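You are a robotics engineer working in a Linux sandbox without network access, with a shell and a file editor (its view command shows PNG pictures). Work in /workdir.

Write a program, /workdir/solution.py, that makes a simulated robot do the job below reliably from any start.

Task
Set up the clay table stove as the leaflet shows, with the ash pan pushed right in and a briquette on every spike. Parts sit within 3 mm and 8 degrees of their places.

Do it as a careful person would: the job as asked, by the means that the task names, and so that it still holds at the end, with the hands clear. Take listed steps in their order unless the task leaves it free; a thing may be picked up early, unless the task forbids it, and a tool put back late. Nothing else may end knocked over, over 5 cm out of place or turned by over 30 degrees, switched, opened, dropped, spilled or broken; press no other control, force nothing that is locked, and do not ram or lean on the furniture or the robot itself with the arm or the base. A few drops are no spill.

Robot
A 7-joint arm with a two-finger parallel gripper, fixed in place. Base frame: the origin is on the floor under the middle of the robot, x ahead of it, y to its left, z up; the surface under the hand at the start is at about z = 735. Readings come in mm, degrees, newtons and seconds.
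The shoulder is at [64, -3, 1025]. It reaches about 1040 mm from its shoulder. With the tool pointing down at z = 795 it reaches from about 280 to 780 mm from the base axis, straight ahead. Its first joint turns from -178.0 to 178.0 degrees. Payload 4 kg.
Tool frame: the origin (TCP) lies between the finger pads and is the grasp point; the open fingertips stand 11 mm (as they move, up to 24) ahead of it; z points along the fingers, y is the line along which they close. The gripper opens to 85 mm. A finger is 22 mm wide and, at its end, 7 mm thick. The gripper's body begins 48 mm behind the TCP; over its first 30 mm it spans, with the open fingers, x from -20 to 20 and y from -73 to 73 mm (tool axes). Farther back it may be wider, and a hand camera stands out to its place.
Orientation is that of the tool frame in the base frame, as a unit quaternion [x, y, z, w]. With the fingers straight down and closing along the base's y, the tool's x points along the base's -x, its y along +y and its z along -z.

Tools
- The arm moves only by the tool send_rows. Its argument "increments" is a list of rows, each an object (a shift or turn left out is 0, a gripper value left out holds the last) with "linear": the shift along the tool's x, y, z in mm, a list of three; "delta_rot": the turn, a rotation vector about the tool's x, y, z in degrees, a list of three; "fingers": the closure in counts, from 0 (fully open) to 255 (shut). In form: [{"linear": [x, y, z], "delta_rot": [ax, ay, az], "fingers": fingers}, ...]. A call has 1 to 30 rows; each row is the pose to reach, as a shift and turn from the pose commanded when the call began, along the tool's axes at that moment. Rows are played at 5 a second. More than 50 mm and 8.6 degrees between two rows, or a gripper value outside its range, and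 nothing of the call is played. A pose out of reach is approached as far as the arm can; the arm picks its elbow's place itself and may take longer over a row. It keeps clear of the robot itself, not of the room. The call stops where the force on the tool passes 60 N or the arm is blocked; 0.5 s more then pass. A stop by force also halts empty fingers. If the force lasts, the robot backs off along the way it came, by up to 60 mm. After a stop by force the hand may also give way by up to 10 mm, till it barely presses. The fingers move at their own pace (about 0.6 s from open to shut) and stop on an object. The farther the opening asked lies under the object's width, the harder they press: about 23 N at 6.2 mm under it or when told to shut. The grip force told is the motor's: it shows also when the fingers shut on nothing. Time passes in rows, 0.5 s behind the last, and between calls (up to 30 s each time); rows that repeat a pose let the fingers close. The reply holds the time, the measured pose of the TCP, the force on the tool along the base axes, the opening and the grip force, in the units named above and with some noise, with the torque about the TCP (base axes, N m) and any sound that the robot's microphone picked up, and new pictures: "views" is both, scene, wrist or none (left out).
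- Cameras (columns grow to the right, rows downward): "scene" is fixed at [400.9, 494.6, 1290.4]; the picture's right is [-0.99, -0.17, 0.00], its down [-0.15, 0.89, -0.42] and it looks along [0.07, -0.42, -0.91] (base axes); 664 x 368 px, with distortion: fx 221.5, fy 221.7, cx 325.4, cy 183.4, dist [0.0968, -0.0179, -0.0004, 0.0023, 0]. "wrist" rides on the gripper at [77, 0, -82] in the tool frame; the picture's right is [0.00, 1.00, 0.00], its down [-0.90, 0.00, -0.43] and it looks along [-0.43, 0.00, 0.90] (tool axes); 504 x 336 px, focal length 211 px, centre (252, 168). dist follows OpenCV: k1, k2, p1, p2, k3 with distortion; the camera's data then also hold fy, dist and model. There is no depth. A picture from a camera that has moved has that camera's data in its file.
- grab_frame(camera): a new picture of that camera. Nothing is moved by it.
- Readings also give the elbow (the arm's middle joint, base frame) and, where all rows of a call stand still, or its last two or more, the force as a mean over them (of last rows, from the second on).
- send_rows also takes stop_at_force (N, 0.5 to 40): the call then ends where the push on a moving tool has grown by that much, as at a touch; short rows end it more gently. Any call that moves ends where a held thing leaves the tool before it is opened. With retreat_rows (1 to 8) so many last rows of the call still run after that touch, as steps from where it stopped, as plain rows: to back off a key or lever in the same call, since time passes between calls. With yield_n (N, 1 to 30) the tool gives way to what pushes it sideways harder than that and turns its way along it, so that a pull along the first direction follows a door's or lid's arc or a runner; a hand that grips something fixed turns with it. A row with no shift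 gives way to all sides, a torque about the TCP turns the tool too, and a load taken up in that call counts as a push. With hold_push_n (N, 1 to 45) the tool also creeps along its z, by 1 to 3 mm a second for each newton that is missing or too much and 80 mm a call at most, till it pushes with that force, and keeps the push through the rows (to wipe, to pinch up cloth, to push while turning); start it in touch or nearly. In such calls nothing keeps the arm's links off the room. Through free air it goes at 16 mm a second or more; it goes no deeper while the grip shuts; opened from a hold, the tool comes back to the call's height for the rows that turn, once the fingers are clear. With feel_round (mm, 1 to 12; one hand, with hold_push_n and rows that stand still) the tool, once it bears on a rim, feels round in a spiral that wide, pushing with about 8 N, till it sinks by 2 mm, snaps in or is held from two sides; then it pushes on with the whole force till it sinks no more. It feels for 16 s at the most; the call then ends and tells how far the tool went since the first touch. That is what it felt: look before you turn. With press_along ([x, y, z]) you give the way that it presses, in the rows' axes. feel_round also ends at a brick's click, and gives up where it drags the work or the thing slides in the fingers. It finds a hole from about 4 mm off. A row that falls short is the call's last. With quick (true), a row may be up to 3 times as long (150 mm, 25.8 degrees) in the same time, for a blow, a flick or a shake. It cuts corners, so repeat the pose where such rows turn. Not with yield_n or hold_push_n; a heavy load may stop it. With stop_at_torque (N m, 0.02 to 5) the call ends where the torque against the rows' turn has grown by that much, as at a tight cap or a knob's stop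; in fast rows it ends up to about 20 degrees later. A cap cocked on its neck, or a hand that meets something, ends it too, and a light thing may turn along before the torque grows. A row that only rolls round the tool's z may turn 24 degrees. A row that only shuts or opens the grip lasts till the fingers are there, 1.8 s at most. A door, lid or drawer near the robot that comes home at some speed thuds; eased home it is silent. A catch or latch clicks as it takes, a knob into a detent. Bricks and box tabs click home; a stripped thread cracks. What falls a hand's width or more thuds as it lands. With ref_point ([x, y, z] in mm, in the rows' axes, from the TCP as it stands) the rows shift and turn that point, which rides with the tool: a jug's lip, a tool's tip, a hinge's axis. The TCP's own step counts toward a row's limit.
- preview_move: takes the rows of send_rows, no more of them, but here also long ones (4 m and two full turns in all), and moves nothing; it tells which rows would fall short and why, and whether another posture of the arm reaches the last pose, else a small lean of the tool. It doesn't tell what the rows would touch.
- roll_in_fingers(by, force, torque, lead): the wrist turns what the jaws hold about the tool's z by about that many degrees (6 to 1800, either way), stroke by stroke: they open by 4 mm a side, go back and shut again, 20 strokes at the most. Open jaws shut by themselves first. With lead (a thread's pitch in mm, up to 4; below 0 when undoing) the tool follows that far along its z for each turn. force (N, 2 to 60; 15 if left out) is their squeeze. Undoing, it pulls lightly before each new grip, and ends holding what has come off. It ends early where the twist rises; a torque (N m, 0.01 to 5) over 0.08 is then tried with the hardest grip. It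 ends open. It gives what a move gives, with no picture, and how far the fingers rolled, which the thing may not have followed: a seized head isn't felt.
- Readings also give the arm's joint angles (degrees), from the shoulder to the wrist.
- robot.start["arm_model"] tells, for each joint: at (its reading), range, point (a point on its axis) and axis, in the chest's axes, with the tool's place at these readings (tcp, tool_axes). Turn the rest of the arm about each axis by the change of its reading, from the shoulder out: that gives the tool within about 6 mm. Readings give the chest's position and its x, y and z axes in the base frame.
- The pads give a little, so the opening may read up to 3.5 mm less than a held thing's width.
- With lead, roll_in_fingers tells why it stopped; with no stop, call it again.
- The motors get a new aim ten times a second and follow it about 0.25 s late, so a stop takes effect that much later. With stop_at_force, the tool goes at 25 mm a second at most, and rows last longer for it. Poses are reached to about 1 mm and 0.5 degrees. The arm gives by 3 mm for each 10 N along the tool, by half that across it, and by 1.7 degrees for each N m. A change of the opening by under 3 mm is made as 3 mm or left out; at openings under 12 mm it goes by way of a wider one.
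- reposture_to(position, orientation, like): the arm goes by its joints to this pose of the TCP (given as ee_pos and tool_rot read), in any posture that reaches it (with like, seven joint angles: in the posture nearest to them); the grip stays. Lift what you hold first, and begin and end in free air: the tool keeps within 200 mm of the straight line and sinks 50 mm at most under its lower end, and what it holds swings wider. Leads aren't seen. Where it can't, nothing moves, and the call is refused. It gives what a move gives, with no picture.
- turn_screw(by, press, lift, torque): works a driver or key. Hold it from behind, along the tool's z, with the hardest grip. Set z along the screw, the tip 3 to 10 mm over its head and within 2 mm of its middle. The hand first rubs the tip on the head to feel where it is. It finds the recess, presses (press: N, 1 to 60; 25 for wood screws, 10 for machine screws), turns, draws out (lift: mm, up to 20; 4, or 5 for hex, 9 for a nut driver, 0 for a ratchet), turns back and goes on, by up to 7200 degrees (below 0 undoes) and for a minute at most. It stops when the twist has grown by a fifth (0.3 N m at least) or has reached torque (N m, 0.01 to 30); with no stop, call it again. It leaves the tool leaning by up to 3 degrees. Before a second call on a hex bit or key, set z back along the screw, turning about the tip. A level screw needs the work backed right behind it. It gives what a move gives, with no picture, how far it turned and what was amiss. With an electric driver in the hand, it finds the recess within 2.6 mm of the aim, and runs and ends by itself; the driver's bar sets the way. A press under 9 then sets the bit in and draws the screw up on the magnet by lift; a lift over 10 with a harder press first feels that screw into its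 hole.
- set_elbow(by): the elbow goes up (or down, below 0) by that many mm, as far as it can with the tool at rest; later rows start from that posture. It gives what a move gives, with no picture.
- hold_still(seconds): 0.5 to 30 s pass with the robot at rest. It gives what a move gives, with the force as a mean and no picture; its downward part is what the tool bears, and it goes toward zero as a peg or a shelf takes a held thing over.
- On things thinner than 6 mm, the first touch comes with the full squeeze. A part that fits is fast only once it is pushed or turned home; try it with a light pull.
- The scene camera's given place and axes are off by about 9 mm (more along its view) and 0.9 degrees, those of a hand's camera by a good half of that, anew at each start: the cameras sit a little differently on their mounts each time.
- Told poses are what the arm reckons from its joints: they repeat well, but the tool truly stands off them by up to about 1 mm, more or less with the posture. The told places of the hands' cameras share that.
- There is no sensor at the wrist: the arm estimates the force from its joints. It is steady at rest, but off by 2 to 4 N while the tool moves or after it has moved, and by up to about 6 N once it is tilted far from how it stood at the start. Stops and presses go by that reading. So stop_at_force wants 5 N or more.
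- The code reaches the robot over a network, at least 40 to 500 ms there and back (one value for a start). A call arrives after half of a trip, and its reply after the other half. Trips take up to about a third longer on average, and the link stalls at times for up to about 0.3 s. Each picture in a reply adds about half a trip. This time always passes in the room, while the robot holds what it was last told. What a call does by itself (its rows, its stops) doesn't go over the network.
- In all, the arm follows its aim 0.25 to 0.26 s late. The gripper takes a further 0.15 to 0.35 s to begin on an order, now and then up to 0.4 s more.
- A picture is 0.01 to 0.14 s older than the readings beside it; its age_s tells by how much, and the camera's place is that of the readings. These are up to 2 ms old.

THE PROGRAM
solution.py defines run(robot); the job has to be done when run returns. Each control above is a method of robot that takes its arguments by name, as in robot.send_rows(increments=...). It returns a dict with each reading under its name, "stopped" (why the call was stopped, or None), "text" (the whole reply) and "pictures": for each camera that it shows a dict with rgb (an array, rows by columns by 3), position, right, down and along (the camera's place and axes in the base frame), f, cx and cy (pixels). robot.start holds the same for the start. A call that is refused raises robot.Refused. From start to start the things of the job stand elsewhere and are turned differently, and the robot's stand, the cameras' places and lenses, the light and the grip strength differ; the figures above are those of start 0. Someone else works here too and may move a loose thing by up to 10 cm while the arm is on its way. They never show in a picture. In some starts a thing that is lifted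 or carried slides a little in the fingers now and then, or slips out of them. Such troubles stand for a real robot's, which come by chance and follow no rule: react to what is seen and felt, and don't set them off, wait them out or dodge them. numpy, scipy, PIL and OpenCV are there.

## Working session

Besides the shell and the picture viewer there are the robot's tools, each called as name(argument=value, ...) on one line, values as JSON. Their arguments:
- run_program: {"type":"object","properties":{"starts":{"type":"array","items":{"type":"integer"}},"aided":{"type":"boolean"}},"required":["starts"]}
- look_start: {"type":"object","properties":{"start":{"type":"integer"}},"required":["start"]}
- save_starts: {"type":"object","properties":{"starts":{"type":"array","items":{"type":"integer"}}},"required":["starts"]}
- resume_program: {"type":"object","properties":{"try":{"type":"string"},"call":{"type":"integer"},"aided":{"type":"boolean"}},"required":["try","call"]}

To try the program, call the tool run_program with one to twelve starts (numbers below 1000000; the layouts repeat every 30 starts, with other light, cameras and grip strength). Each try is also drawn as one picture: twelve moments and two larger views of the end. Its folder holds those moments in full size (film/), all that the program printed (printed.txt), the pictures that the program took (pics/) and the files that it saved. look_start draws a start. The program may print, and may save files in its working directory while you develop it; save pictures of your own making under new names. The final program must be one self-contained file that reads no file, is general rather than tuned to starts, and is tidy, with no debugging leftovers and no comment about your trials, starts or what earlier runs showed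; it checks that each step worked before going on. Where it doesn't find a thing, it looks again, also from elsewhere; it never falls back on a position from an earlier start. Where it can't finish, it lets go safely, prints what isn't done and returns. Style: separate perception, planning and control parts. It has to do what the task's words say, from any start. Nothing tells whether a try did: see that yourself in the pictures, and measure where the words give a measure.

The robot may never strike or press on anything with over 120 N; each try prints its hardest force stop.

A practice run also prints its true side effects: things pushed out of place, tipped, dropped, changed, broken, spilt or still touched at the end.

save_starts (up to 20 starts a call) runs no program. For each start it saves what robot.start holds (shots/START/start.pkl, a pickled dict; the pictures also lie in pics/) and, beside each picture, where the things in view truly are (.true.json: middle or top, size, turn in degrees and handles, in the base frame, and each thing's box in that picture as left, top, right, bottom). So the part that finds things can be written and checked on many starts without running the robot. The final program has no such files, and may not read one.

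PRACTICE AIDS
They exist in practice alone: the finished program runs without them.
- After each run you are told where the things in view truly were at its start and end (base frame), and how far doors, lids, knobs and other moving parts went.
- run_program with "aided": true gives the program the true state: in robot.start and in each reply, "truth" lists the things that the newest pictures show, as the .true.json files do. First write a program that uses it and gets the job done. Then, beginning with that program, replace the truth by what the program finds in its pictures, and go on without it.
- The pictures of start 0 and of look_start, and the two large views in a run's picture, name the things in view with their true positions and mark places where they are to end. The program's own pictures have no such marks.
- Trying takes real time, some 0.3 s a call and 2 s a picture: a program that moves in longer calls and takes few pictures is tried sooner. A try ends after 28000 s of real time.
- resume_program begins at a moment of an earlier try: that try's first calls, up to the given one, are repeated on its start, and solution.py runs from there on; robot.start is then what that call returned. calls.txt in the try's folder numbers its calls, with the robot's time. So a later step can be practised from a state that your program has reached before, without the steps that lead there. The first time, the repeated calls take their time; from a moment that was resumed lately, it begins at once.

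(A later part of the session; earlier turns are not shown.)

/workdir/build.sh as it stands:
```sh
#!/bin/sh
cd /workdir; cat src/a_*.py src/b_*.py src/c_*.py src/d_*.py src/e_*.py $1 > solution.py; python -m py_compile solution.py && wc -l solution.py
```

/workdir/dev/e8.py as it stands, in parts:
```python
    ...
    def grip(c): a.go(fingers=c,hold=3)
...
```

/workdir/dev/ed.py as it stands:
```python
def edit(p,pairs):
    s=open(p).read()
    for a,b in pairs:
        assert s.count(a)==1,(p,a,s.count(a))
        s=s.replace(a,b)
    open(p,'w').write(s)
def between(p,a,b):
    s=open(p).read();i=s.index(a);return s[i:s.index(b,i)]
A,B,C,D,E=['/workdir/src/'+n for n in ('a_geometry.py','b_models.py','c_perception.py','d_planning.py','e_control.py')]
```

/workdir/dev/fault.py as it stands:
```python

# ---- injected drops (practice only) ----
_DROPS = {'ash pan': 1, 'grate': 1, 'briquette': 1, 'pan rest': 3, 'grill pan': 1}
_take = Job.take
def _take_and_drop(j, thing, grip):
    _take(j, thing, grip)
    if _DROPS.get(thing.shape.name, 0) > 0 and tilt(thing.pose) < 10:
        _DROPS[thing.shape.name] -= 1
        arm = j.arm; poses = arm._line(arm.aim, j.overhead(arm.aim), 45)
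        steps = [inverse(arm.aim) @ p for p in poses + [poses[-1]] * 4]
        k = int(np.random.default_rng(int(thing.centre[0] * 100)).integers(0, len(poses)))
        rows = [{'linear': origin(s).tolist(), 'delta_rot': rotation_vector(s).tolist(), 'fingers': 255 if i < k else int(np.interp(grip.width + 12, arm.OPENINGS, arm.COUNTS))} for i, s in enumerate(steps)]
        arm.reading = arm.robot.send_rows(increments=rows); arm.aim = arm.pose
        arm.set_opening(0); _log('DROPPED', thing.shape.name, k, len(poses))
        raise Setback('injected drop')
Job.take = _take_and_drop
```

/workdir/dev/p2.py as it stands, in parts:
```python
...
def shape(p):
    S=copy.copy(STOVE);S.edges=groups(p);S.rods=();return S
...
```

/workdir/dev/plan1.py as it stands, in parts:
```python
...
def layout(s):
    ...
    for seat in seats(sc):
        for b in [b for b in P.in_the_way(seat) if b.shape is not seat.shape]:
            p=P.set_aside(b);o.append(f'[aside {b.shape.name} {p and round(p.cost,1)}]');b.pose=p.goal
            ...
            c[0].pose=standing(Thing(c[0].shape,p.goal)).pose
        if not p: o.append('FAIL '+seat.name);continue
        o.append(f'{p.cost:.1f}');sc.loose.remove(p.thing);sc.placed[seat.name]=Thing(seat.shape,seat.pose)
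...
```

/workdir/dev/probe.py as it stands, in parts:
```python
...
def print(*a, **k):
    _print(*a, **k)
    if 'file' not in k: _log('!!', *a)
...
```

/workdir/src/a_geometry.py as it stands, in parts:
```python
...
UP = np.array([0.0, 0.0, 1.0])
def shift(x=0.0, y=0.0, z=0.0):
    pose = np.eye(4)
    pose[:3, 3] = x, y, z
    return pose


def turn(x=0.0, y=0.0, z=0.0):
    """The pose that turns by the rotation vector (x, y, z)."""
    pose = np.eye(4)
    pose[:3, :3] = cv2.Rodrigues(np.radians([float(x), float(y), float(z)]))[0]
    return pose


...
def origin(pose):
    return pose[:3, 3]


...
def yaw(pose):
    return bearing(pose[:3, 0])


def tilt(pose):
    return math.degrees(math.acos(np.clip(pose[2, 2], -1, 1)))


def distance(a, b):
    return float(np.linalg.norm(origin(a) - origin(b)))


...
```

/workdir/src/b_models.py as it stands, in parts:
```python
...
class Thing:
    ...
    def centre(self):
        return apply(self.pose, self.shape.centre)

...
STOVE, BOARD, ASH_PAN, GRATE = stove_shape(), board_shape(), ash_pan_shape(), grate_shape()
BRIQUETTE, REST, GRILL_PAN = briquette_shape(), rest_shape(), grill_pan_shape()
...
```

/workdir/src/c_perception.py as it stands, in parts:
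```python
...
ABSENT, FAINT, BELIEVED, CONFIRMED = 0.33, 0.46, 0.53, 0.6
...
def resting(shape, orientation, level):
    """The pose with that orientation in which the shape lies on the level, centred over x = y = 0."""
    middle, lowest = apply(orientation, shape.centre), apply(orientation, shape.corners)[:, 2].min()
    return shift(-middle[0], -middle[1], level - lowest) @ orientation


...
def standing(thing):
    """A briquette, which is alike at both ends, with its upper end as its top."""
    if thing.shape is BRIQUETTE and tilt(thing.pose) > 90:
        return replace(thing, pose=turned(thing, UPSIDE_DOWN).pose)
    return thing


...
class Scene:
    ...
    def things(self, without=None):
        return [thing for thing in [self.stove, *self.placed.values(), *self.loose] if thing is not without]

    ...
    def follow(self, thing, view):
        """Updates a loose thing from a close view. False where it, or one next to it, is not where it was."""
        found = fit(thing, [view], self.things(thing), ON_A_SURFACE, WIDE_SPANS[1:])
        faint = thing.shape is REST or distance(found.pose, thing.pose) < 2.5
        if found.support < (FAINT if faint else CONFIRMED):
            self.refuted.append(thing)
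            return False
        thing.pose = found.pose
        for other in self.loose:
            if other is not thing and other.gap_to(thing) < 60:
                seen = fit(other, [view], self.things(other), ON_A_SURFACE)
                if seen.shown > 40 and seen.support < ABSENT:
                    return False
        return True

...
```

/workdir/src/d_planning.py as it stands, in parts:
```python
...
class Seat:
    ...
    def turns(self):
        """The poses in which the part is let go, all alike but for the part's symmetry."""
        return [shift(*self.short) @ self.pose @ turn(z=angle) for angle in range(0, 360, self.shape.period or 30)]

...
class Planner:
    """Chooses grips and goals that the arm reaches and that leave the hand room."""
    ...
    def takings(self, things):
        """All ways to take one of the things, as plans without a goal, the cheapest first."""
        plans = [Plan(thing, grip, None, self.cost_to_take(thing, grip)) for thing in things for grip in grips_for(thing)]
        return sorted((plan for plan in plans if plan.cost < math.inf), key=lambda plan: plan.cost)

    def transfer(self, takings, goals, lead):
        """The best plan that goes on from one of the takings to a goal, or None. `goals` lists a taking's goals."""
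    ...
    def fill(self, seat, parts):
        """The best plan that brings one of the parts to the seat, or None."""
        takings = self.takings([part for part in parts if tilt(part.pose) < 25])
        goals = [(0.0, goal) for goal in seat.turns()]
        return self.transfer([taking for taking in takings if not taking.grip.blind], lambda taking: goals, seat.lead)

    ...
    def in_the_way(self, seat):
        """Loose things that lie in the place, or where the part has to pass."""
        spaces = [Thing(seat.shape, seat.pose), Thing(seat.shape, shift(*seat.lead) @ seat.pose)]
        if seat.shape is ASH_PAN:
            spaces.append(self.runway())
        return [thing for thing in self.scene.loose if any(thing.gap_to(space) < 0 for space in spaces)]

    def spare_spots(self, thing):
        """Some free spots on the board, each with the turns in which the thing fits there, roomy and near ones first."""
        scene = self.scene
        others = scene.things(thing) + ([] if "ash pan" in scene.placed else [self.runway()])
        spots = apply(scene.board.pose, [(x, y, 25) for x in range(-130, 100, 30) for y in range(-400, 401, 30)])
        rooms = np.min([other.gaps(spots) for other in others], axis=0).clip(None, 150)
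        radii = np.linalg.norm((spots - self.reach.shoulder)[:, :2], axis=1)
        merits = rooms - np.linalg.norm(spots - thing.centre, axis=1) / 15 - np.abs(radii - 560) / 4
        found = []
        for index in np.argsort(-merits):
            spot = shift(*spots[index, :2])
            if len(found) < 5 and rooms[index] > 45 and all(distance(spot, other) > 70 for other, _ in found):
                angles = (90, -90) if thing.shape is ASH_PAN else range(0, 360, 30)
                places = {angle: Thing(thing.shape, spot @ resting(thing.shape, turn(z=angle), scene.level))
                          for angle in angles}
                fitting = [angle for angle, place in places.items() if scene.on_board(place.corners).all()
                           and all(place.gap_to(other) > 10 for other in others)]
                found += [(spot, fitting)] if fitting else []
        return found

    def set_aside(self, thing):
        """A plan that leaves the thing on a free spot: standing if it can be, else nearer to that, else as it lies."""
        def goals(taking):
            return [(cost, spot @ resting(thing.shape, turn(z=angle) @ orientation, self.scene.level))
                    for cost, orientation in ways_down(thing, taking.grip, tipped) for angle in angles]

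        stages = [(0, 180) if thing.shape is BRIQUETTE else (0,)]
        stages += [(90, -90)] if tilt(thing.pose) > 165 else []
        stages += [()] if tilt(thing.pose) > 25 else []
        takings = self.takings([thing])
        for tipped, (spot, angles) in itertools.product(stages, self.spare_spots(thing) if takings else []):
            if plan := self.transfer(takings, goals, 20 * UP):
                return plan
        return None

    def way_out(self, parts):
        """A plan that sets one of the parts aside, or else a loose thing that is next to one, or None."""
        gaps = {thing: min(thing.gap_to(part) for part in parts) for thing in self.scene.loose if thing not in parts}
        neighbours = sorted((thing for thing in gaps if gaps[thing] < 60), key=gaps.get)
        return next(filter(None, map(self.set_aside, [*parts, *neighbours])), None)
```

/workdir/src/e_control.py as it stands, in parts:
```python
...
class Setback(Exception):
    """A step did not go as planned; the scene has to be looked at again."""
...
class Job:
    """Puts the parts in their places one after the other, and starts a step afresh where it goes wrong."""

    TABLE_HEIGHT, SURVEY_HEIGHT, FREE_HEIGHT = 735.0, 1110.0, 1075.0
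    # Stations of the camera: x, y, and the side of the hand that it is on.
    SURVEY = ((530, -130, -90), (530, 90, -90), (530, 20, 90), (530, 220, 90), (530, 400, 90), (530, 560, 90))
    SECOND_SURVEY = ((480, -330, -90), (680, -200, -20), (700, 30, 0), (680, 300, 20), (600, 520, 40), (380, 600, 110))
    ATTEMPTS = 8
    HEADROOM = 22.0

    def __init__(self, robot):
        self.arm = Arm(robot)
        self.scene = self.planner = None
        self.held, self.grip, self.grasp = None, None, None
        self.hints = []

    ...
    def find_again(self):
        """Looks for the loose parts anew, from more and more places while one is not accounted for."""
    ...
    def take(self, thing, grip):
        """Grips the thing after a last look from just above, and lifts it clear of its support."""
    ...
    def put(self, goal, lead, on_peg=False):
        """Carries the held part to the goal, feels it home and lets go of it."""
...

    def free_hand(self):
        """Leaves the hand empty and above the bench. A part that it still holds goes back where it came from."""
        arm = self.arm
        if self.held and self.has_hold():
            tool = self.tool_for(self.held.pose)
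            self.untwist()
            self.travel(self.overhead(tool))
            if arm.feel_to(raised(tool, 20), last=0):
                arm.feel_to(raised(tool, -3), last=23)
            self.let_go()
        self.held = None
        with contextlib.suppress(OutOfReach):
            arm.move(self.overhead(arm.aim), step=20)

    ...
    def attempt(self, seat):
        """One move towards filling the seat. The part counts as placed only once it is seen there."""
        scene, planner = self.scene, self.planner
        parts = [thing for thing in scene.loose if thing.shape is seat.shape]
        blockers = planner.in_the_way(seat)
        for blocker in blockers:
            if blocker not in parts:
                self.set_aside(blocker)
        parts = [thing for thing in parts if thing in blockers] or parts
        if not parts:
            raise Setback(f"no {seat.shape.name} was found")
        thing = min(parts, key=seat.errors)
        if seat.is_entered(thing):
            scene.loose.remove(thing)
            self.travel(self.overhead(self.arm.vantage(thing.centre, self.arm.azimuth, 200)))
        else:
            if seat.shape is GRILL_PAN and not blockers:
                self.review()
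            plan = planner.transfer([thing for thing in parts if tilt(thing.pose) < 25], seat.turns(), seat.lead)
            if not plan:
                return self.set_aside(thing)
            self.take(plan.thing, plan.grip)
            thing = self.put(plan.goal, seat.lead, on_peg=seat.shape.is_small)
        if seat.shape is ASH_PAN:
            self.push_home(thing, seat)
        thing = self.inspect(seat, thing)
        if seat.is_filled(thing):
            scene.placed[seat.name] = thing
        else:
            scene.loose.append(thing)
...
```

```bash
cd /workdir/dev; cat > /tmp/e1.py <<'EOF'
from ed import *
edit(E,[(between(E,'    def set_aside(self, thing):','    def free_hand'),
'''    def make_way(self, things):
        """Puts one of the loose things, or one that hems it in, on a free spot, better placed for what is to come."""
        plan = self.planner.way_out(things)
        if not plan:
            raise Setback(f"there is no way to take the {things[0].shape.name}")
        self.take(plan.thing, plan.grip)
        self.put(plan.goal, 20 * UP)
        self.find_again()

'''),
('''        parts = [thing for thing in scene.loose if thing.shape is seat.shape]
        blockers = planner.in_the_way(seat)
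        for blocker in blockers:
            if blocker not in parts:
                self.set_aside(blocker)
        parts = [thing for thing in parts if thing in blockers] or parts
        if not parts:
''','''        blockers = planner.in_the_way(seat)
        parts = [thing for thing in blockers or scene.loose if thing.shape is seat.shape]
        if len(blockers) > min(1, len(parts)):
            return self.make_way([thing for thing in blockers if thing not in parts] or blockers)
        if not parts:
'''),
('''            plan = planner.transfer([thing for thing in parts if tilt(thing.pose) < 25], seat.turns(), seat.lead)
            if not plan:
                return self.set_aside(thing)
''','''            plan = planner.fill(seat, parts)
            if not plan:
                return self.make_way(parts)
'''),
('ATTEMPTS = 8','ATTEMPTS = 12'),
])
edit(C,[('''        faint = thing.shape is REST or distance(found.pose, thing.pose) < 2.5
        if found.support < (FAINT if faint else CONFIRMED):
''','''        excuses = (thing.shape is REST) + (distance(found.pose, thing.pose) < 2.5)
        if found.support < (CONFIRMED, FAINT, ABSENT)[excuses]:
''')])
edit('/workdir/dev/plan1.py',[(between('/workdir/dev/plan1.py',"        for b in [b for b in P.in_the_way","        if not p: o.append('FAIL"),
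'''        for k in range(8):
            bl=P.in_the_way(seat)
            c=[t for t in bl or sc.loose if t.shape is seat.shape]
            if len(bl)>min(1,len(c)): c=[t for t in bl if t not in c] or bl;p=None
            elif not c: o.append('none');p=None;break
            else: p=P.fill(seat,c)
            if p: break
            p=P.way_out(c);o.append(f'[aside {seat.name} {p and (p.thing.shape.name,round(p.cost,1),p.goal[:3,3].round(),round(yaw(p.goal)),round(tilt(p.goal)))}]')
            if not p: break
            t=standing(Thing(p.thing.shape,p.goal))
            p.thing.pose=shift(*t.centre[:2])@resting(t.shape,turn(z=yaw(t.pose)),745) if tilt(t.pose)<25 else t.pose
''')])
EOF
python /tmp/e1.py 2>&1 || PYTHONPATH=. python /tmp/e1.py; (python plan1.py $(seq 0 14) > /tmp/pa.txt & python plan1.py $(seq 15 29) > /tmp/pb.txt; wait); cat /tmp/pa.txt /tmp/pb.txt
```

```text
Traceback (most recent call last):
  File "/tmp/e1.py", line 1, in <module>
    from ed import *
ModuleNotFoundError: No module named 'ed'
0 [672. 294.] 1.7 0.0 0.0 3.7 2.2 2.6 1.3 1.3 0.8 0.0 1.7 1.1 9s
1 [722. 294.] 1.6 0.0 1.0 7.4 6.3 6.4 1.3 1.3 3.0 0.0 0.0 0.9 8s
2 [722. 244.] [aside ash pan ('briquette', 2.5, array([565., -40., 762.]), -10, 90)] [aside ash pan ('briquette', np.float64(7.3), array([556., -66., 799.]), 90, 172)] [aside ash pan ('briquette', 0.1, array([560., -66., 745.]), 120, 0)] [aside ash pan ('briquette', 0.0, array([560., -66., 745.]), 120, 0)] [aside ash pan ('briquette', 0.0, array([560., -66., 745.]), 120, 0)] [aside ash pan ('briquette', 0.0, array([560., -66., 745.]), 120, 0)] [aside ash pan ('briquette', 0.0, array([560., -66., 745.]), 120, 0)] [aside ash pan ('briquette', 0.0, array([560., -66., 745.]), 120, 0)] 0.0 0.0 0.7 4.7 6.3 4.2 1.3 none FAIL briquette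 6 0.9 0.0 0.0 0.5 12s
3 [722. 194.] 1.9 0.0 0.0 3.7 4.5 2.2 1.4 4.6 1.1 0.0 0.0 0.2 8s
4 [672. 194.] 2.0 0.0 0.0 1.3 1.9 2.3 1.4 2.3 0.0 0.0 0.0 1.0 8s
5 [672. 144.] 2.2 0.0 0.0 1.3 1.7 2.1 1.4 1.3 0.0 0.0 0.8 1.3 8s
6 [672. 244.] 1.8 0.0 0.0 2.1 2.0 2.5 1.3 1.3 1.0 0.0 0.0 0.8 9s
7 [622. 194.] 2.0 0.0 0.0 1.3 1.9 2.4 1.4 1.3 0.0 0.0 0.1 0.3 8s
8 [672. 294.] 1.7 0.0 0.0 3.6 2.2 2.6 1.3 1.3 0.9 0.0 0.0 0.7 9s
9 [622. 144.] 2.2 0.0 0.0 1.3 1.8 2.2 1.4 1.3 0.0 0.2 0.3 0.3 9s
10 [622. 194.] 2.0 0.0 0.0 1.3 1.9 2.4 1.4 1.3 0.0 0.0 0.0 1.0 8s
11 [672. 244.] 1.8 0.0 0.0 2.1 2.0 2.5 1.3 1.3 0.9 0.0 3.4 0.8 9s
12 [672. 194.] 2.0 0.0 0.0 1.3 1.9 2.3 1.4 2.3 0.0 0.1 0.0 1.0 8s
13 [622. 194.] 2.0 0.0 0.0 1.3 1.9 2.4 1.4 1.3 0.0 0.3 0.6 0.9 8s
14 [622. 194.] 2.0 0.0 0.0 1.3 1.9 2.4 1.4 1.3 0.0 0.0 0.0 0.2 8s
15 [622. 344.] 1.6 0.0 0.1 3.0 2.5 2.3 1.3 1.3 0.8 0.0 0.0 0.5 8s
16 [622. 344.] 1.6 0.0 0.1 3.0 2.5 2.3 1.3 1.3 0.9 0.0 0.8 0.5 8s
17 [622. 144.] 2.2 0.0 0.0 1.3 1.8 2.2 1.4 1.3 0.0 0.1 0.2 0.3 8s
18 [622. 194.] 2.0 0.0 0.0 1.3 1.9 2.4 1.4 1.3 0.0 0.0 0.2 1.3 8s
19 [722. 194.] 1.9 0.0 0.0 3.7 4.5 2.2 1.4 4.6 0.9 0.0 0.0 1.2 8s
20 [672. 344.] 1.5 0.0 0.4 4.0 6.4 6.4 1.3 1.3 0.9 0.0 0.0 0.6 11s
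21 [672. 244.] 1.8 0.0 0.0 2.1 2.0 2.5 1.3 1.3 1.0 0.0 1.9 0.8 8s
22 [672. 294.] 1.7 0.0 0.0 3.6 2.2 2.6 1.3 1.3 0.8 0.0 0.0 1.0 9s
23 [622. 194.] 2.0 0.0 0.0 1.3 1.9 2.4 1.4 1.3 0.0 0.0 0.0 0.9 8s
24 [622. 244.] 1.8 0.0 0.0 1.3 2.1 2.6 1.3 1.3 0.0 0.0 0.0 0.7 9s
25 [722. 244.] 1.7 0.0 0.7 4.7 6.3 4.2 1.4 1.3 0.9 0.0 0.0 1.0 11s
26 [672. 144.] 2.2 0.0 0.0 1.3 1.8 2.1 1.4 2.3 0.0 0.0 0.0 0.2 7s
27 [672. 244.] 1.8 0.0 0.0 2.1 2.0 2.5 1.3 1.3 0.9 0.0 0.1 0.8 9s
28 [622. 144.] 2.2 0.0 0.0 1.3 1.8 2.2 1.4 1.3 0.0 0.0 0.2 0.3 9s
29 [722.  94.] 2.4 0.0 0.0 2.8 1.7 1.9 1.5 4.5 2.1 0.0 0.0 1.8 7s
```

```bash
cd /workdir/dev; cat > /tmp/t1.py <<'EOF'
from plan1 import *
sc,R=layout(2);P=Planner(sc,R)
for t in sc.loose: print(t.shape.name,t.centre,round(yaw(t.pose)),round(tilt(t.pose)))
a=[t for t in sc.loose if t.shape is ASH_PAN][0]
T=P.takings([a]);print([(round(p.cost,1),p.grip.blind,p.grip.opening) for p in T])
print([(origin(s),an) for s,an in P.spare_spots(a)])
EOF
PYTHONPATH=. python /tmp/t1.py; grep -n "plan\|let go\|!!" ../runs/021_start32/log.txt | head -12; grep -n "def set_aside" -A32 ../old/src_v2/d_planning.py
```

```text
16:[  97.4 c29] plan None
17:[  97.4 c29] plan ('ash pan', array([486. ,  70.3, 758. ]), np.float64(7.1), (array([ 0.7, 10.6,  0. ]), 2.177772684562817), -90.00000000000001, 40)
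21:[ 138.6 c48] let go ash pan [591.2  53.3 761.9] [-1.2, -0.1, 4.4] [0.5, 51.1, 23.3, 86.3, -40.6, 56.8, -48.9]
22:[ 142.5 c50] plan ('ash pan', array([590.3,  53.7, 759.5]), 1.8, (array([-0., -5.,  0.]), 90.0), 0.08101048641750783, 40)
26:[ 195.5 c70] let go ash pan [633.9 244.9 771.1] [0.1, 0.0, -2.0] [32.0, 45.7, 6.3, 90.2, -2.4, 39.5, -25.6]
31:[ 227.6 c82] plan ('grate', array([752.2,   9.1, 775.3]), 0.0, (array([  0., -15.,   0.]), 0.09148284268599494), 30.085485758386422, 44)
34:[ 244.5 c90] !! grate: a move was stopped (stopped in row 4: the held thing left the tool; the commanded pose is now the measured one)
49:[ 313.4 c112] plan ('grate', array([753.1,   9. , 774.7]), 0.0, (array([ -0.3, -16.5,   0. ]), 0.9847508734061665), 30.085485758386422, 44)
54:[ 346.1 c128] let go grate [722.6 244.2 821.6] [1.0, -1.0, -1.7] [17.9, 51.5, -3.2, 63.8, 1.1, 48.1, 5.7]
58:[ 367.8 c136] plan ('briquette', array([ 546.5, -154. ,  770.2]), 0.6, (array([ -0.6, -12.2,   0. ]), -14.569248659637468), 0.08112594255447214, 56.7)
62:[ 398.1 c149] let go briquette [777.3 244.5 821.4] [-0.5, -2.1, 1.4] [25.7, 65.7, 19.4, 34.0, -14.0, 70.2, -15.7]
66:[ 404.1 c153] plan ('briquette', array([ 785.9, -145.8,  770.2]), np.float64(5.9), (array([ -0.1, -12.1,   0. ]), -28.046832690647978), 60.087032473130584, 56.7)
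268:    def set_aside(self, thing):
269-        """A plan that leaves the thing on a free spot, standing if it can be, or None."""
270-        plans = (self.transfer([thing], places, 20 * UP, exact=False) for places in self.spare_choices(thing))
271-        return next(filter(None, plans), None)Traceback (most recent call last):
  File "/tmp/t1.py", line 1, in <module>
    from plan1 import *
  File "/workdir/dev/plan1.py", line 1, in <module>
    from lib import *
  File "/workdir/dev/lib.py", line 2, in <module>
    exec(open('/workdir/src/a_geometry.py').read()+open('/workdir/src/b_models.py').read()+open('/workdir/src/c_perception.py').read())
    ~~~~^^^^^^^^^^^^^^^^^^^^^^^^^^^^^^^^^^^^^^^^^^^^^^^^^^^^^^^^^^^^^^^^^^^^^^^^^^^^^^^^^^^^^^^^^^^^^^^^^^^^^^^^^^^^^^^^^^^^^^^^^^^^^^^
  File "<string>", line 13, in <module>
ModuleNotFoundError: No module named 'cv2'
```

```bash
cd /workdir/dev; echo $PYTHONPATH; cat > /workdir/dev/py <<'EOF'
#!/bin/sh
cd /workdir/dev; PYTHONPATH=.:$PYTHONPATH exec python "$@"
EOF
chmod +x py; ./py /tmp/t1.py
```

```text
ash pan [485.  70. 757.] -178 4
grate [752.   9. 776.] 30 0
briquette [ 546. -154.  771.] -74 0
briquette [ 645. -146.  771.] -49 0
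briquette [ 715. -146.  771.] -38 0
briquette [ 785. -146.  771.] -27 0
briquette [495.     3.   752.32] 80 90
briquette [638. -81. 771.] -5 0
pan rest [467. 451. 748.] -54 0
pan rest [558. 378. 758.] -90 0
pan rest [558. 322. 758.] -90 0
grill pan [713. 577. 775.] -83 0
[(2.0, True, 40), (3.0, True, 28)]
[(array([590.,  24.,   0.]), [90])]
```

```bash
cd /workdir/dev; cat > /tmp/e2.py <<'EOF'
from ed import *
edit(D,[('''        found = []
        for index in np.argsort(-merits):
            spot = shift(*spots[index, :2])
            if len(found) < 5 and rooms[index] > 45 and all(distance(spot, other) > 70 for other, _ in found):
                angles = (90, -90) if thing.shape is ASH_PAN else range(0, 360, 30)
''','''        count, spacing = (5, 70) if thing.shape.is_small else (16, 20)
        angles = range(-90, 91, 30) if thing.shape is ASH_PAN else range(0, 360, 30)
        found = []
        for index in np.argsort(-merits):
            spot = shift(*spots[index, :2])
            if len(found) < count and rooms[index] > 45 and all(distance(spot, other) > spacing for other, _ in found):
''')])
EOF
./py /tmp/e2.py; ./py /tmp/t1.py | tail -1; ./py plan1.py 2; cd ..; ./build.sh "dev/probe.py dev/fault.py"
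```

```text
[(array([590.,  24.,   0.]), [90]), (array([590.,  54.,   0.]), [90]), (array([620.,  54.,   0.]), [-90])]
2 [722. 244.] [aside ash pan ('ash pan', np.float64(6.6), array([590.,  55., 745.]), 90, 0)] 1.8 0.0 0.7 4.7 6.3 4.2 1.3 [aside briquette 6 ('briquette', 9.5, array([620., -36., 745.]), 180, 0)] 1.3 0.9 0.0 0.0 0.5 9s
1734 solution.py
```

run_program(starts=[43,45,62,69], aided=true)

```text
start 43: the program ran to its end; ended at 568 s after 196 calls; force stops 0; side effects: none; picture: runs/023_start43/film.png
truly, at the start (base frame, mm): ash pan middle [490.0, 11.0, 760.0], turned 0.0 degrees; spiked grate middle [652.0, -41.0, 776.0], turned -60.0 degrees; short charcoal briquette middle [458.0, -162.0, 771.0], turned 5.0 degrees; short charcoal briquette middle [545.0, -196.0, 771.0], turned -79.0 degrees; short charcoal briquette middle [615.0, -196.0, 771.0], turned -68.0 degrees; short charcoal briquette middle [682.0, -211.0, 771.0], turned 32.0 degrees; short charcoal briquette middle [407.0, -93.0, 761.0], turned 90.0 degrees; short charcoal briquette middle [538.0, -131.0, 771.0], turned -35.0 degrees; pan rest middle [537.0, 340.0, 758.0], turned 29.0 degrees; pan rest middle [405.0, 431.0, 748.0], turned -12.0 degrees; pan rest middle [458.0, 272.0, 758.0], turned -90.0 degrees; domed grill pan middle [588.0, 499.0, 775.0], turned 0.0 degrees
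truly, at the end (base frame, mm): ash pan middle [584.0, 196.0, 772.0], turned -90.0 degrees; spiked grate middle [652.0, -41.0, 776.0], turned -60.0 degrees; short charcoal briquette middle [458.0, -162.0, 771.0], turned 5.0 degrees; short charcoal briquette middle [545.0, -196.0, 771.0], turned -79.0 degrees; short charcoal briquette middle [407.0, -93.0, 761.0], turned 90.0 degrees; short charcoal briquette middle [538.0, -131.0, 771.0], turned -35.0 degrees; pan rest middle [537.0, 340.0, 758.0], turned 29.0 degrees; pan rest middle [405.0, 431.0, 748.0], turned -12.0 degrees; pan rest middle [458.0, 272.0, 758.0], turned -90.0 degrees; domed grill pan middle [588.0, 499.0, 775.0], turned 0.0 degrees; clay table stove middle [622.0, 194.0, 801.0], turned -90.0 degrees; stove kit board middle [590.0, 194.0, 748.0], turned -90.0 degrees; stove leaflet middle [870.0, -136.0, 868.0], turned -90.0 degrees
ash pan: injected drop
Stopped: the ash pan could not be put in its place. Not put in place: ash pan, grate, briquette 1, briquette 2, briquette 3, briquette 4, briquette 5, briquette 6, pan rest 1, pan rest 2, pan rest 3, grill pan.

start 45: the program ran to its end; ended at 590 s after 233 calls; force stops 0; side effects: none; picture: runs/023_start45/film.png
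truly, at the start (base frame, mm): ash pan middle [490.0, 161.0, 760.0], turned 0.0 degrees; spiked grate middle [652.0, 109.0, 776.0], turned -60.0 degrees; short charcoal briquette middle [442.0, -38.0, 771.0], turned 92.0 degrees; short charcoal briquette middle [545.0, -46.0, 771.0], turned -79.0 degrees; short charcoal briquette middle [615.0, -46.0, 771.0], turned -68.0 degrees; short charcoal briquette middle [685.0, -46.0, 771.0], turned -57.0 degrees; short charcoal briquette middle [384.0, 86.0, 761.0], turned -48.0 degrees; short charcoal briquette middle [538.0, 19.0, 771.0], turned -35.0 degrees; pan rest middle [385.0, 581.0, 748.0], turned 3.0 degrees; pan rest middle [493.0, 486.0, 758.0], turned -16.0 degrees; pan rest middle [458.0, 422.0, 758.0], turned -90.0 degrees; domed grill pan middle [588.0, 649.0, 775.0], turned 0.0 degrees
truly, at the end (base frame, mm): ash pan middle [584.0, 343.0, 772.0], turned -90.0 degrees; spiked grate middle [623.0, 345.0, 822.0], turned -30.0 degrees; short charcoal briquette middle [649.0, 391.0, 822.0], turned 150.0 degrees; short charcoal briquette middle [545.0, -46.0, 771.0], turned -79.0 degrees; short charcoal briquette middle [676.0, 345.0, 822.0], turned -90.0 degrees; short charcoal briquette middle [553.0, -168.0, 752.0], turned 168.0 degrees; short charcoal briquette middle [358.0, 8.0, 761.0], turned -52.0 degrees; short charcoal briquette middle [538.0, 19.0, 771.0], turned -35.0 degrees; pan rest middle [493.0, 486.0, 758.0], turned -16.0 degrees; pan rest middle [458.0, 422.0, 758.0], turned -90.0 degrees; domed grill pan middle [588.0, 649.0, 775.0], turned 0.0 degrees; stove kit board middle [590.0, 344.0, 748.0], turned -90.0 degrees; clay table stove middle [622.0, 344.0, 801.0], turned -90.0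 degrees
ash pan: injected drop
grate: injected drop
briquette 1: injected drop
briquette 3: things are not where they were around the briquette
Stopped: row 15 steps farther than a row can; nothing moved. Not put in place: briquette 3, briquette 4, briquette 5, briquette 6, pan rest 1, pan rest 2, pan rest 3, grill pan.

start 62: the program ran to its end; ended at 2010 s after 785 calls; force stops 0; side effects: none; picture: runs/023_start62/film.png
truly, at the start (base frame, mm): ash pan middle [485.0, 70.0, 757.0], turned 92.0 degrees; spiked grate middle [752.0, 9.0, 776.0], turned -60.0 degrees; short charcoal briquette middle [546.0, -154.0, 771.0], turned -104.0 degrees; short charcoal briquette middle [645.0, -146.0, 771.0], turned -79.0 degrees; short charcoal briquette middle [715.0, -146.0, 771.0], turned -68.0 degrees; short charcoal briquette middle [785.0, -146.0, 771.0], turned -57.0 degrees; short charcoal briquette middle [495.0, 3.0, 752.0], turned 91.0 degrees; short charcoal briquette middle [638.0, -81.0, 771.0], turned -35.0 degrees; pan rest middle [467.0, 451.0, 748.0], turned -53.0 degrees; pan rest middle [558.0, 378.0, 758.0], turned -90.0 degrees; pan rest middle [558.0, 322.0, 758.0], turned -90.0 degrees; domed grill pan middle [713.0, 577.0, 775.0], turned -83.0 degrees; clay table stove middle [722.0, 244.0, 801.0], turned -90.0 degrees; stove kit board middle [690.0, 244.0, 748.0], turned -90.0 degrees
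truly, at the end (base frame, mm): ash pan middle [683.0, 245.0, 772.0], turned -90.0 degrees; pan rest middle [722.0, 146.0, 858.0], turned -128.0 degrees; domed grill pan middle [723.0, 245.0, 901.0], turned -90.0 degrees; clay table stove middle [722.0, 244.0, 801.0], turned -90.0 degrees; stove kit board middle [690.0, 244.0, 748.0], turned -90.0 degrees
ash pan: injected drop
grate: injected drop
briquette 1: injected drop
briquette 1: things are not where they were around the briquette
pan rest 1: injected drop
pan rest 1: injected drop
pan rest 1: injected drop
grill pan: injected drop
The stove is set up.

start 69: the program ran to its end; ended at 1403 s after 585 calls; force stops 0; side effects: none; picture: runs/023_start69/film.png
truly, at the start (base frame, mm): ash pan middle [490.0, -39.0, 760.0], turned 0.0 degrees; spiked grate middle [652.0, -91.0, 776.0], turned -60.0 degrees; short charcoal briquette middle [475.0, -246.0, 771.0], turned -90.0 degrees; short charcoal briquette middle [545.0, -246.0, 771.0], turned -79.0 degrees; short charcoal briquette middle [615.0, -246.0, 771.0], turned -68.0 degrees; short charcoal briquette middle [693.0, -277.0, 771.0], turned 96.0 degrees; short charcoal briquette middle [401.0, -122.0, 761.0], turned 112.0 degrees; short charcoal briquette middle [538.0, -181.0, 771.0], turned -35.0 degrees; pan rest middle [403.0, 364.0, 748.0], turned 92.0 degrees; pan rest middle [458.0, 278.0, 758.0], turned -90.0 degrees; pan rest middle [458.0, 222.0, 758.0], turned -90.0 degrees; domed grill pan middle [588.0, 449.0, 775.0], turned 0.0 degrees; clay table stove middle [622.0, 144.0, 801.0], turned -90.0 degrees; stove kit board middle [590.0, 144.0, 748.0], turned -90.0 degrees
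truly, at the end (base frame, mm): ash pan middle [584.0, 144.0, 772.0], turned -90.0 degrees; short charcoal briquette middle [595.0, 190.0, 822.0], turned -90.0 degrees; pan rest middle [537.0, 193.0, 858.0], turned 123.0 degrees; domed grill pan middle [621.0, 143.0, 901.0], turned -90.0 degrees; clay table stove middle [622.0, 144.0, 801.0], turned -90.0 degrees; stove kit board middle [590.0, 144.0, 748.0], turned -90.0 degrees
ash pan: injected drop
grate: injected drop
briquette 1: injected drop
pan rest 1: injected drop
pan rest 1: injected drop
pan rest 1: injected drop
pan rest 1: things are not where they were around the pan rest
grill pan: injected drop
The stove is set up.
```

```bash
cd /workdir; sed -n 1,200p runs/023_start43/log.txt | grep -v "^      " | cut -c1-260 | head -50; echo; grep -v "^      " runs/023_start45/log.txt | cut -c1-260 | tail -22; grep -A12 found runs/023_start45/log.txt | tail -32
```

```text
[   7.6 c1] straightened [-35.5, 25.7, 0.3, 69.0, -0.3, 73.4, 0.2]
[  64.3 c23] found (v9) stove [621.9 193.9 800.9] tilt 0.1 yaw 0.1 sup 0.68/1598 
[  64.3 c23] plan ('ash pan', array([490.3,   9.8, 758. ]), np.float64(9.3), (array([5.1, 4.4, 0. ]), 89.9870212238425), 0.0819962157438129, 40)
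[  91.5 c26] follow v10 True ash pan [491.1   9.2 758. ] tilt 5.2 yaw 88.4 sup 0.58/86  ERR [ 1.1 -1.8 -2. ] tt 0
[ 104.8 c32] DROPPED ash pan 0 5
[ 104.8 c32] !! ash pan: injected drop
[ 145.6 c47] found (v16) stove [621.9 193.9 800.9] tilt 0.1 yaw 0.1 sup 0.68/1598 
[ 145.6 c47] plan ('ash pan', array([489.9,   7.6, 758.8]), np.float64(4.2), (array([5.1, 5.2, 0. ]), 88.2214782847042), 0.0819962157438129, 40)
[ 163.9 c49] follow v17 True ash pan [491.    7.2 758.9] tilt 5.1 yaw 86.7 sup 0.62/86  ERR [ 1.  -0.8 -1.1] tt 0
[ 183.1 c58] in hand v18 ash pan sup 0.66/69 slide [ 0.6  0.1 -4.9] [-0.   2.1  0.1] w 18.1  ERR [-0.9  0.  -0.1] tt 1
[ 191.5 c61] in hand v19 ash pan sup 0.73/74 slide [-0.1  0.1  0.3] [ 0.  -1.4  0. ] w 18.1  ERR [-1.4 -0.  -0.4] tt 1
[ 204.7 c67] let go ash pan [533.3 193.9 771.9] [1.6, -0.4, 1.6] [20.4, 41.2, -6.2, 101.4, 2.4, 42.9, -27.6]
[ 214.9 c72]   reply stopped in row 20: the force on the tool changed by as much as was asked; the commanded pose now lies on the row's line, as far along as the tool got [468.1, 193.8, 791.6] [-0.1, -0.4, -0.9] 0.0 stopped in row 20: the force on the tool cha
[ 237.6 c79] seated v22 ash pan [582.  195.9 772.4] tilt 0.2 yaw 0.1 sup 0.61/263 moved [-1.3  2.1  0.3]  ERR [-1.  -0.1  0.4] tt 0
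[ 237.6 c79] seated v22 ash pan [535.5 195.4 772.2] tilt 0.3 yaw 0.6 sup 0.34/298 moved [2.2 1.4 0.3]  ERR [-47.5  -0.6   0.2] tt 0
[ 237.6 c79]    errors ash pan [2.5 0.2]
[ 243.6 c81] straightened [8.7, 25.6, -0.2, 69.3, 0.1, 73.0, 0.0]
[ 252.8 c85]   reply stopped in row 11: the force on the tool changed by as much as was asked; the commanded pose now lies on the row's line, as far along as the tool got [468.0, 194.2, 791.3] [-1.9, -0.3, -1.2] 0.0 stopped in row 11: the force on the tool cha
[ 273.5 c92] seated v25 ash pan [582.2 195.8 772.3] tilt 0.1 yaw 0.2 sup 0.61/264 moved [-1.1  2.   0.2]  ERR [-0.8 -0.2  0.3] tt 0
[ 273.5 c92] seated v25 ash pan [581.9 195.9 772.6] tilt 0.4 yaw 0.2 sup 0.62/263 moved [-0.2 -0.1  0.2]  ERR [-1.1 -0.1  0.6] tt 0
[ 273.5 c92]    errors ash pan [2.3 0.2]
[ 284.2 c96]   reply stopped in row 10: the force on the tool changed by as much as was asked; the commanded pose now lies on the row's line, as far along as the tool got [467.8, 194.1, 791.1] [-2.0, 0.9, 0.0] 0.0 stopped in row 10: the force on the tool chang
[ 304.6 c103] seated v28 ash pan [582.1 195.7 772.3] tilt 0.2 yaw 0.3 sup 0.60/264 moved [-1.3  1.9  0.2]  ERR [-0.9 -0.3  0.3] tt 0
[ 304.6 c103] seated v28 ash pan [581.9 195.9 772.5] tilt 0.3 yaw 0.2 sup 0.60/263 moved [-0.3  0.1  0.2]  ERR [-1.1 -0.1  0.5] tt 0
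[ 304.6 c103]    errors ash pan [2.3 0.3]
[ 315.2 c107]   reply stopped in row 9: the force on the tool changed by as much as was asked; the commanded pose now lies on the row's line, as far along as the tool got [467.9, 193.8, 791.3] [0.0, 0.8, -0.3] 0.0 stopped in row 9: the force on the tool change
[ 335.7 c114] seated v31 ash pan [582.2 195.8 772.4] tilt 0.2 yaw 0.2 sup 0.61/264 moved [-1.1  1.9  0.3]  ERR [-0.8 -0.2  0.4] tt 0
[ 335.7 c114] seated v31 ash pan [582.  195.8 772.6] tilt 0.3 yaw 0.2 sup 0.62/263 moved [-0.1  0.1  0.3]  ERR [-1.  -0.2  0.6] tt 0
[ 335.7 c114]    errors ash pan [2.2 0.2]
[ 341.6 c116] straightened [8.4, 25.8, -0.6, 68.9, 0.2, 73.4, -0.1]
[ 351.0 c120]   reply stopped in row 11: the force on the tool changed by as much as was asked; the commanded pose now lies on the row's line, as far along as the tool got [468.3, 194.3, 790.7] [-1.3, -0.7, -0.7] 0.0 stopped in row 11: the force on the tool ch
[ 371.5 c127] seated v34 ash pan [582.2 196.  772.3] tilt 0.2 yaw -0.0 sup 0.60/264 moved [-1.1  2.2  0.2]  ERR [-1.8  0.   0.3] tt 0
[ 371.5 c127] seated v34 ash pan [582.1 196.1 772.5] tilt 0.3 yaw -0.0 sup 0.61/263 moved [-0.2  0.3  0.2]  ERR [-1.9  0.1  0.5] tt 0
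[ 371.5 c127]    errors ash pan [2.5 0.2]
[ 383.1 c131]   reply stopped in row 10: the force on the tool changed by as much as was asked; the commanded pose now lies on the row's line, as far along as the tool got [467.9, 194.5, 791.3] [1.1, 0.6, -0.6] 0.0 stopped in row 10: the force on the tool chan
[ 403.7 c138] seated v37 ash pan [582.2 196.  772.3] tilt 0.2 yaw -0.0 sup 0.61/263 moved [-1.1  2.2  0.2]  ERR [-1.8  0.   0.3] tt 0
[ 403.7 c138] seated v37 ash pan [582.1 196.1 772.4] tilt 0.3 yaw -0.0 sup 0.61/262 moved [-0.1  0.1  0.2]  ERR [-1.9  0.1  0.4] tt 0
[ 403.7 c138]    errors ash pan [2.4 0.2]
[ 414.3 c142]   reply stopped in row 11: the force on the tool changed by as much as was asked; the commanded pose now lies on the row's line, as far along as the tool got [468.2, 194.8, 791.4] [-1.0, 1.0, 1.3] 0.0 stopped in row 11: the force on the tool chan
[ 435.0 c149] seated v40 ash pan [582.3 196.  772.2] tilt 0.2 yaw -0.0 sup 0.61/264 moved [-1.   2.2  0.1]  ERR [-1.7  0.   0.2] tt 0
[ 435.0 c149] seated v40 ash pan [582.1 196.1 772.4] tilt 0.4 yaw -0.0 sup 0.61/262 moved [-0.2  0.1  0.2]  ERR [-1.9  0.1  0.4] tt 0
[ 435.0 c149]    errors ash pan [2.4 0.2]
[ 446.5 c153]   reply stopped in row 10: the force on the tool changed by as much as was asked; the commanded pose now lies on the row's line, as far along as the tool got [468.2, 194.1, 791.5] [-0.3, 1.3, -2.2] 0.0 stopped in row 10: the force on the tool cha
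[ 466.9 c160] seated v43 ash pan [582.5 196.  772.2] tilt 0.1 yaw -0.0 sup 0.60/267 moved [-0.9  2.1  0.1]  ERR [-1.5 -0.   0.2] tt 0
[ 466.9 c160] seated v43 ash pan [582.3 196.  772.4] tilt 0.3 yaw -0.0 sup 0.60/265 moved [-0.   0.   0.2]  ERR [-1.7  0.   0.4] tt 0
[ 466.9 c160]    errors ash pan [2.3 0.2]
[ 472.9 c162] straightened [8.7, 25.8, 0.0, 68.7, -0.1, 73.7, 0.3]
[ 482.4 c166]   reply stopped in row 11: the force on the tool changed by as much as was asked; the commanded pose now lies on the row's line, as far along as the tool got [468.3, 193.7, 791.3] [-2.4, 0.6, -1.4] 0.0 stopped in row 11: the force on the tool cha
[ 503.2 c173] seated v46 ash pan [582.2 196.1 772.4] tilt 0.1 yaw 0.0 sup 0.60/264 moved [-1.2  2.3  0.3]  ERR [-1.8  0.1  0.4] tt 0
[ 503.2 c173] seated v46 ash pan [582.1 196.1 772.6] tilt 0.3 yaw 0.1 sup 0.60/263 moved [-0.4  0.2  0.3]  ERR [-1.9  0.1  0.6] tt 0

[ 445.2 c169] plan ('briquette', array([615.3, -45.9, 770.5]), 0.1, (array([ -0.4, -12.2,   0. ]), 21.35709165175025), 0.003091331305671376, 56.7)
[ 457.4 c172] follow v46 True briquette [615.4 -46.  770.4] tilt 0.4 yaw 22.5 sup 0.94/61  ERR [ 0.4  0.  -0.6] tt 0
[ 470.7 c178] in hand v47 briquette sup 0.90/45 slide [ 0.2  0.  -0.3] [0.1 0.1 0.1] w 34.9  ERR [ 0.5  0.6 -0.2] tt 0
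[ 475.7 c181] in hand v48 briquette sup 0.87/45 slide [ 0.1 -0.  -0.1] [0.  0.  0.1] w 34.9  ERR [ 0.2  0.  -0.5] tt 1
[ 481.4 c184] let go briquette [676.6 345.7 822.1] [-0.8, 0.4, 1.9] [33.3, 56.7, 3.7, 52.8, 3.3, 60.3, -32.8]
[ 487.8 c188] seated v49 briquette [676.6 345.3 821.9] tilt 0.1 yaw 0.1 sup 0.83/61 moved [ 0.4  0.3 -0. ]  ERR [ 0.6  0.3 -0.1] tt 0
[ 487.8 c188]    errors briquette 1 [0.5 0.1]
[ 487.8 c188]    errors briquette 1 [0.5 0.1]
[ 487.8 c188] plan ('briquette', array([442.1, -37.9, 770.8]), np.float64(3.4), (array([-0.4, -1.3,  0. ]), 2.389925851032827), 60.00056105526708, 56.7)
[ 494.5 c190] follow v50 True briquette [441.9 -37.9 770.7] tilt 0.8 yaw 2.7 sup 0.94/61  ERR [-0.1  0.1 -0.3] tt 0
[ 510.6 c199] in hand v51 briquette sup 0.97/44 slide [ 0.6 -0.2 -0.3] [0.  0.7 0.2] w 34.9  ERR [0.4 0.6 0. ] tt 1
[ 515.6 c202] in hand v52 briquette sup 0.85/45 slide [ 0. -0. -0.] [0.  0.1 0.2] w 34.9  ERR [-0.1  0.9  0.1] tt 1
[ 523.4 c207] let go briquette [649.2 391.8 822.3] [-0.3, 0.8, 0.5] [31.3, 68.2, -11.5, 27.0, 10.8, 84.4, 23.8]
[ 529.1 c211] seated v53 briquette [649.2 391.7 821.9] tilt 0.1 yaw -0.5 sup 0.70/61 moved [-0.1 -0.1 -0. ]  ERR [ 0.2  0.7 -0.1] tt 0
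[ 529.1 c211]    errors briquette 2 [0.2 0.5]
[ 529.1 c211]    errors briquette 2 [0.2 0.5]
[ 529.1 c211] plan ('briquette', array([384.2,  86.3, 760.4]), np.float64(2.3), (array([ 0.2, -1.7,  0. ]), 42.61686141405086), -60.00062385009326, 56.7)
[ 535.3 c213] follow v54 False briquette [384.2  86.3 760.4] tilt 0.4 yaw 42.6 sup 0.25/61  ERR [26.2 78.3 -0.6] tt 0
[ 535.3 c213] !! briquette 3: things are not where they were around the briquette
[ 572.2 c228] found (v60) stove [622.  344.3 800.9] tilt 0.1 yaw -0.0 sup 0.82/1448 
[ 589.3 c232] !! Stopped: row 15 steps farther than a row can; nothing moved. Not put in place: briquette 3, briquette 4, briquette 5, briquette 6, pan rest 1, pan rest 2, pan rest 3, grill pan.
[ 590.3 c233] end 56.939248109
      briquette [685.  -45.9 770.7] tilt 0.2 yaw 31.9 sup 0.82/83 
      briquette [538.1  19.1 770.7] tilt 0.2 yaw -4.5 sup 0.79/183 
      pan rest [458.  421.7 757.6] tilt 0.2 yaw -0.0 sup 0.79/167 
      pan rest [493.2 485.9 757.8] tilt 0.0 yaw 0.0 sup 0.75/149 
      pan rest [385.1 580.8 747.6] tilt 0.1 yaw 0.0 sup 0.74/112
[ 281.4 c107] plan ('grate', array([653.1, 109.8, 775.4]), 0.0, (array([  0.1, -15.5,   0. ]), 0.6942972216409021), 30.005959910799064, 44)
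--
[ 404.1 c158] found (v42) stove [622.  344.3 800.9] tilt 0.1 yaw -0.0 sup 0.82/1448 
      grill pan [588.1 649.4 773.4] tilt 0.3 yaw -0.1 sup 0.85/577 
      briquette [442.1 -37.9 770.8] tilt 0.8 yaw 2.4 sup 0.88/208 
      briquette [384.2  86.3 760.4] tilt 0.4 yaw 42.6 sup 0.88/152 
      briquette [615.3 -45.9 770.5] tilt 0.4 yaw 21.3 sup 0.86/202 
      briquette [545.3 -45.9 770.6] tilt 0.5 yaw 11.3 sup 0.85/210 
      briquette [538.2  19.2 770.7] tilt 0.2 yaw -4.8 sup 0.82/188 
      briquette [ 553.  -167.7  752.3] tilt 90.0 yaw 167.9 sup 0.83/173 
      pan rest [458.1 421.9 757.7] tilt 0.2 yaw 0.0 sup 0.78/168 
      pan rest [385.2 581.  747.6] tilt 0.2 yaw -0.0 sup 0.77/112 
      pan rest [493.1 486.1 758. ] tilt 0.1 yaw 0.0 sup 0.75/143
[ 430.0 c165]   reply None [597.2, -110.5, 1055.4] [0.9, -2.7, 0.1] 85.3 out of reach, approached as far as the arm can: row 6 (row 6: joint 6 at its end (1 is at the shoulder); short by 9.0 mm and 0.0 degrees)
[ 435.8 c166] straightened [9.5, 25.8, 0.9, 69.0, -0.5, 73.3, 0.7]
--
[ 572.2 c228] found (v60) stove [622.  344.3 800.9] tilt 0.1 yaw -0.0 sup 0.82/1448 
      grill pan [588.1 649.5 773. ] tilt 0.1 yaw -0.0 sup 0.82/574 
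      briquette [545.5 -45.8 770.3] tilt 0.6 yaw 11.3 sup 0.80/210 
      briquette [358.7   9.  760.8] tilt 0.0 yaw 38.4 sup 0.82/140 
      briquette [ 553.5 -167.5  752.1] tilt 90.0 yaw 168.4 sup 0.78/147 
      briquette [538.4  19.4 770.5] tilt 0.2 yaw -4.8 sup 0.74/186 
      pan rest [458.2 421.8 757.7] tilt 0.2 yaw 0.0 sup 0.76/168 
      pan rest [385.3 580.9 747.6] tilt 0.2 yaw -0.0 sup 0.76/112 
      pan rest [493.4 486.  758. ] tilt 0.1 yaw -0.0 sup 0.74/146
[ 589.3 c232] !! Stopped: row 15 steps farther than a row can; nothing moved. Not put in place: briquette 3, briquette 4, briquette 5, briquette 6, pan rest 1, pan rest 2, pan rest 3, grill pan.
[ 590.3 c233] end 56.939248109
```

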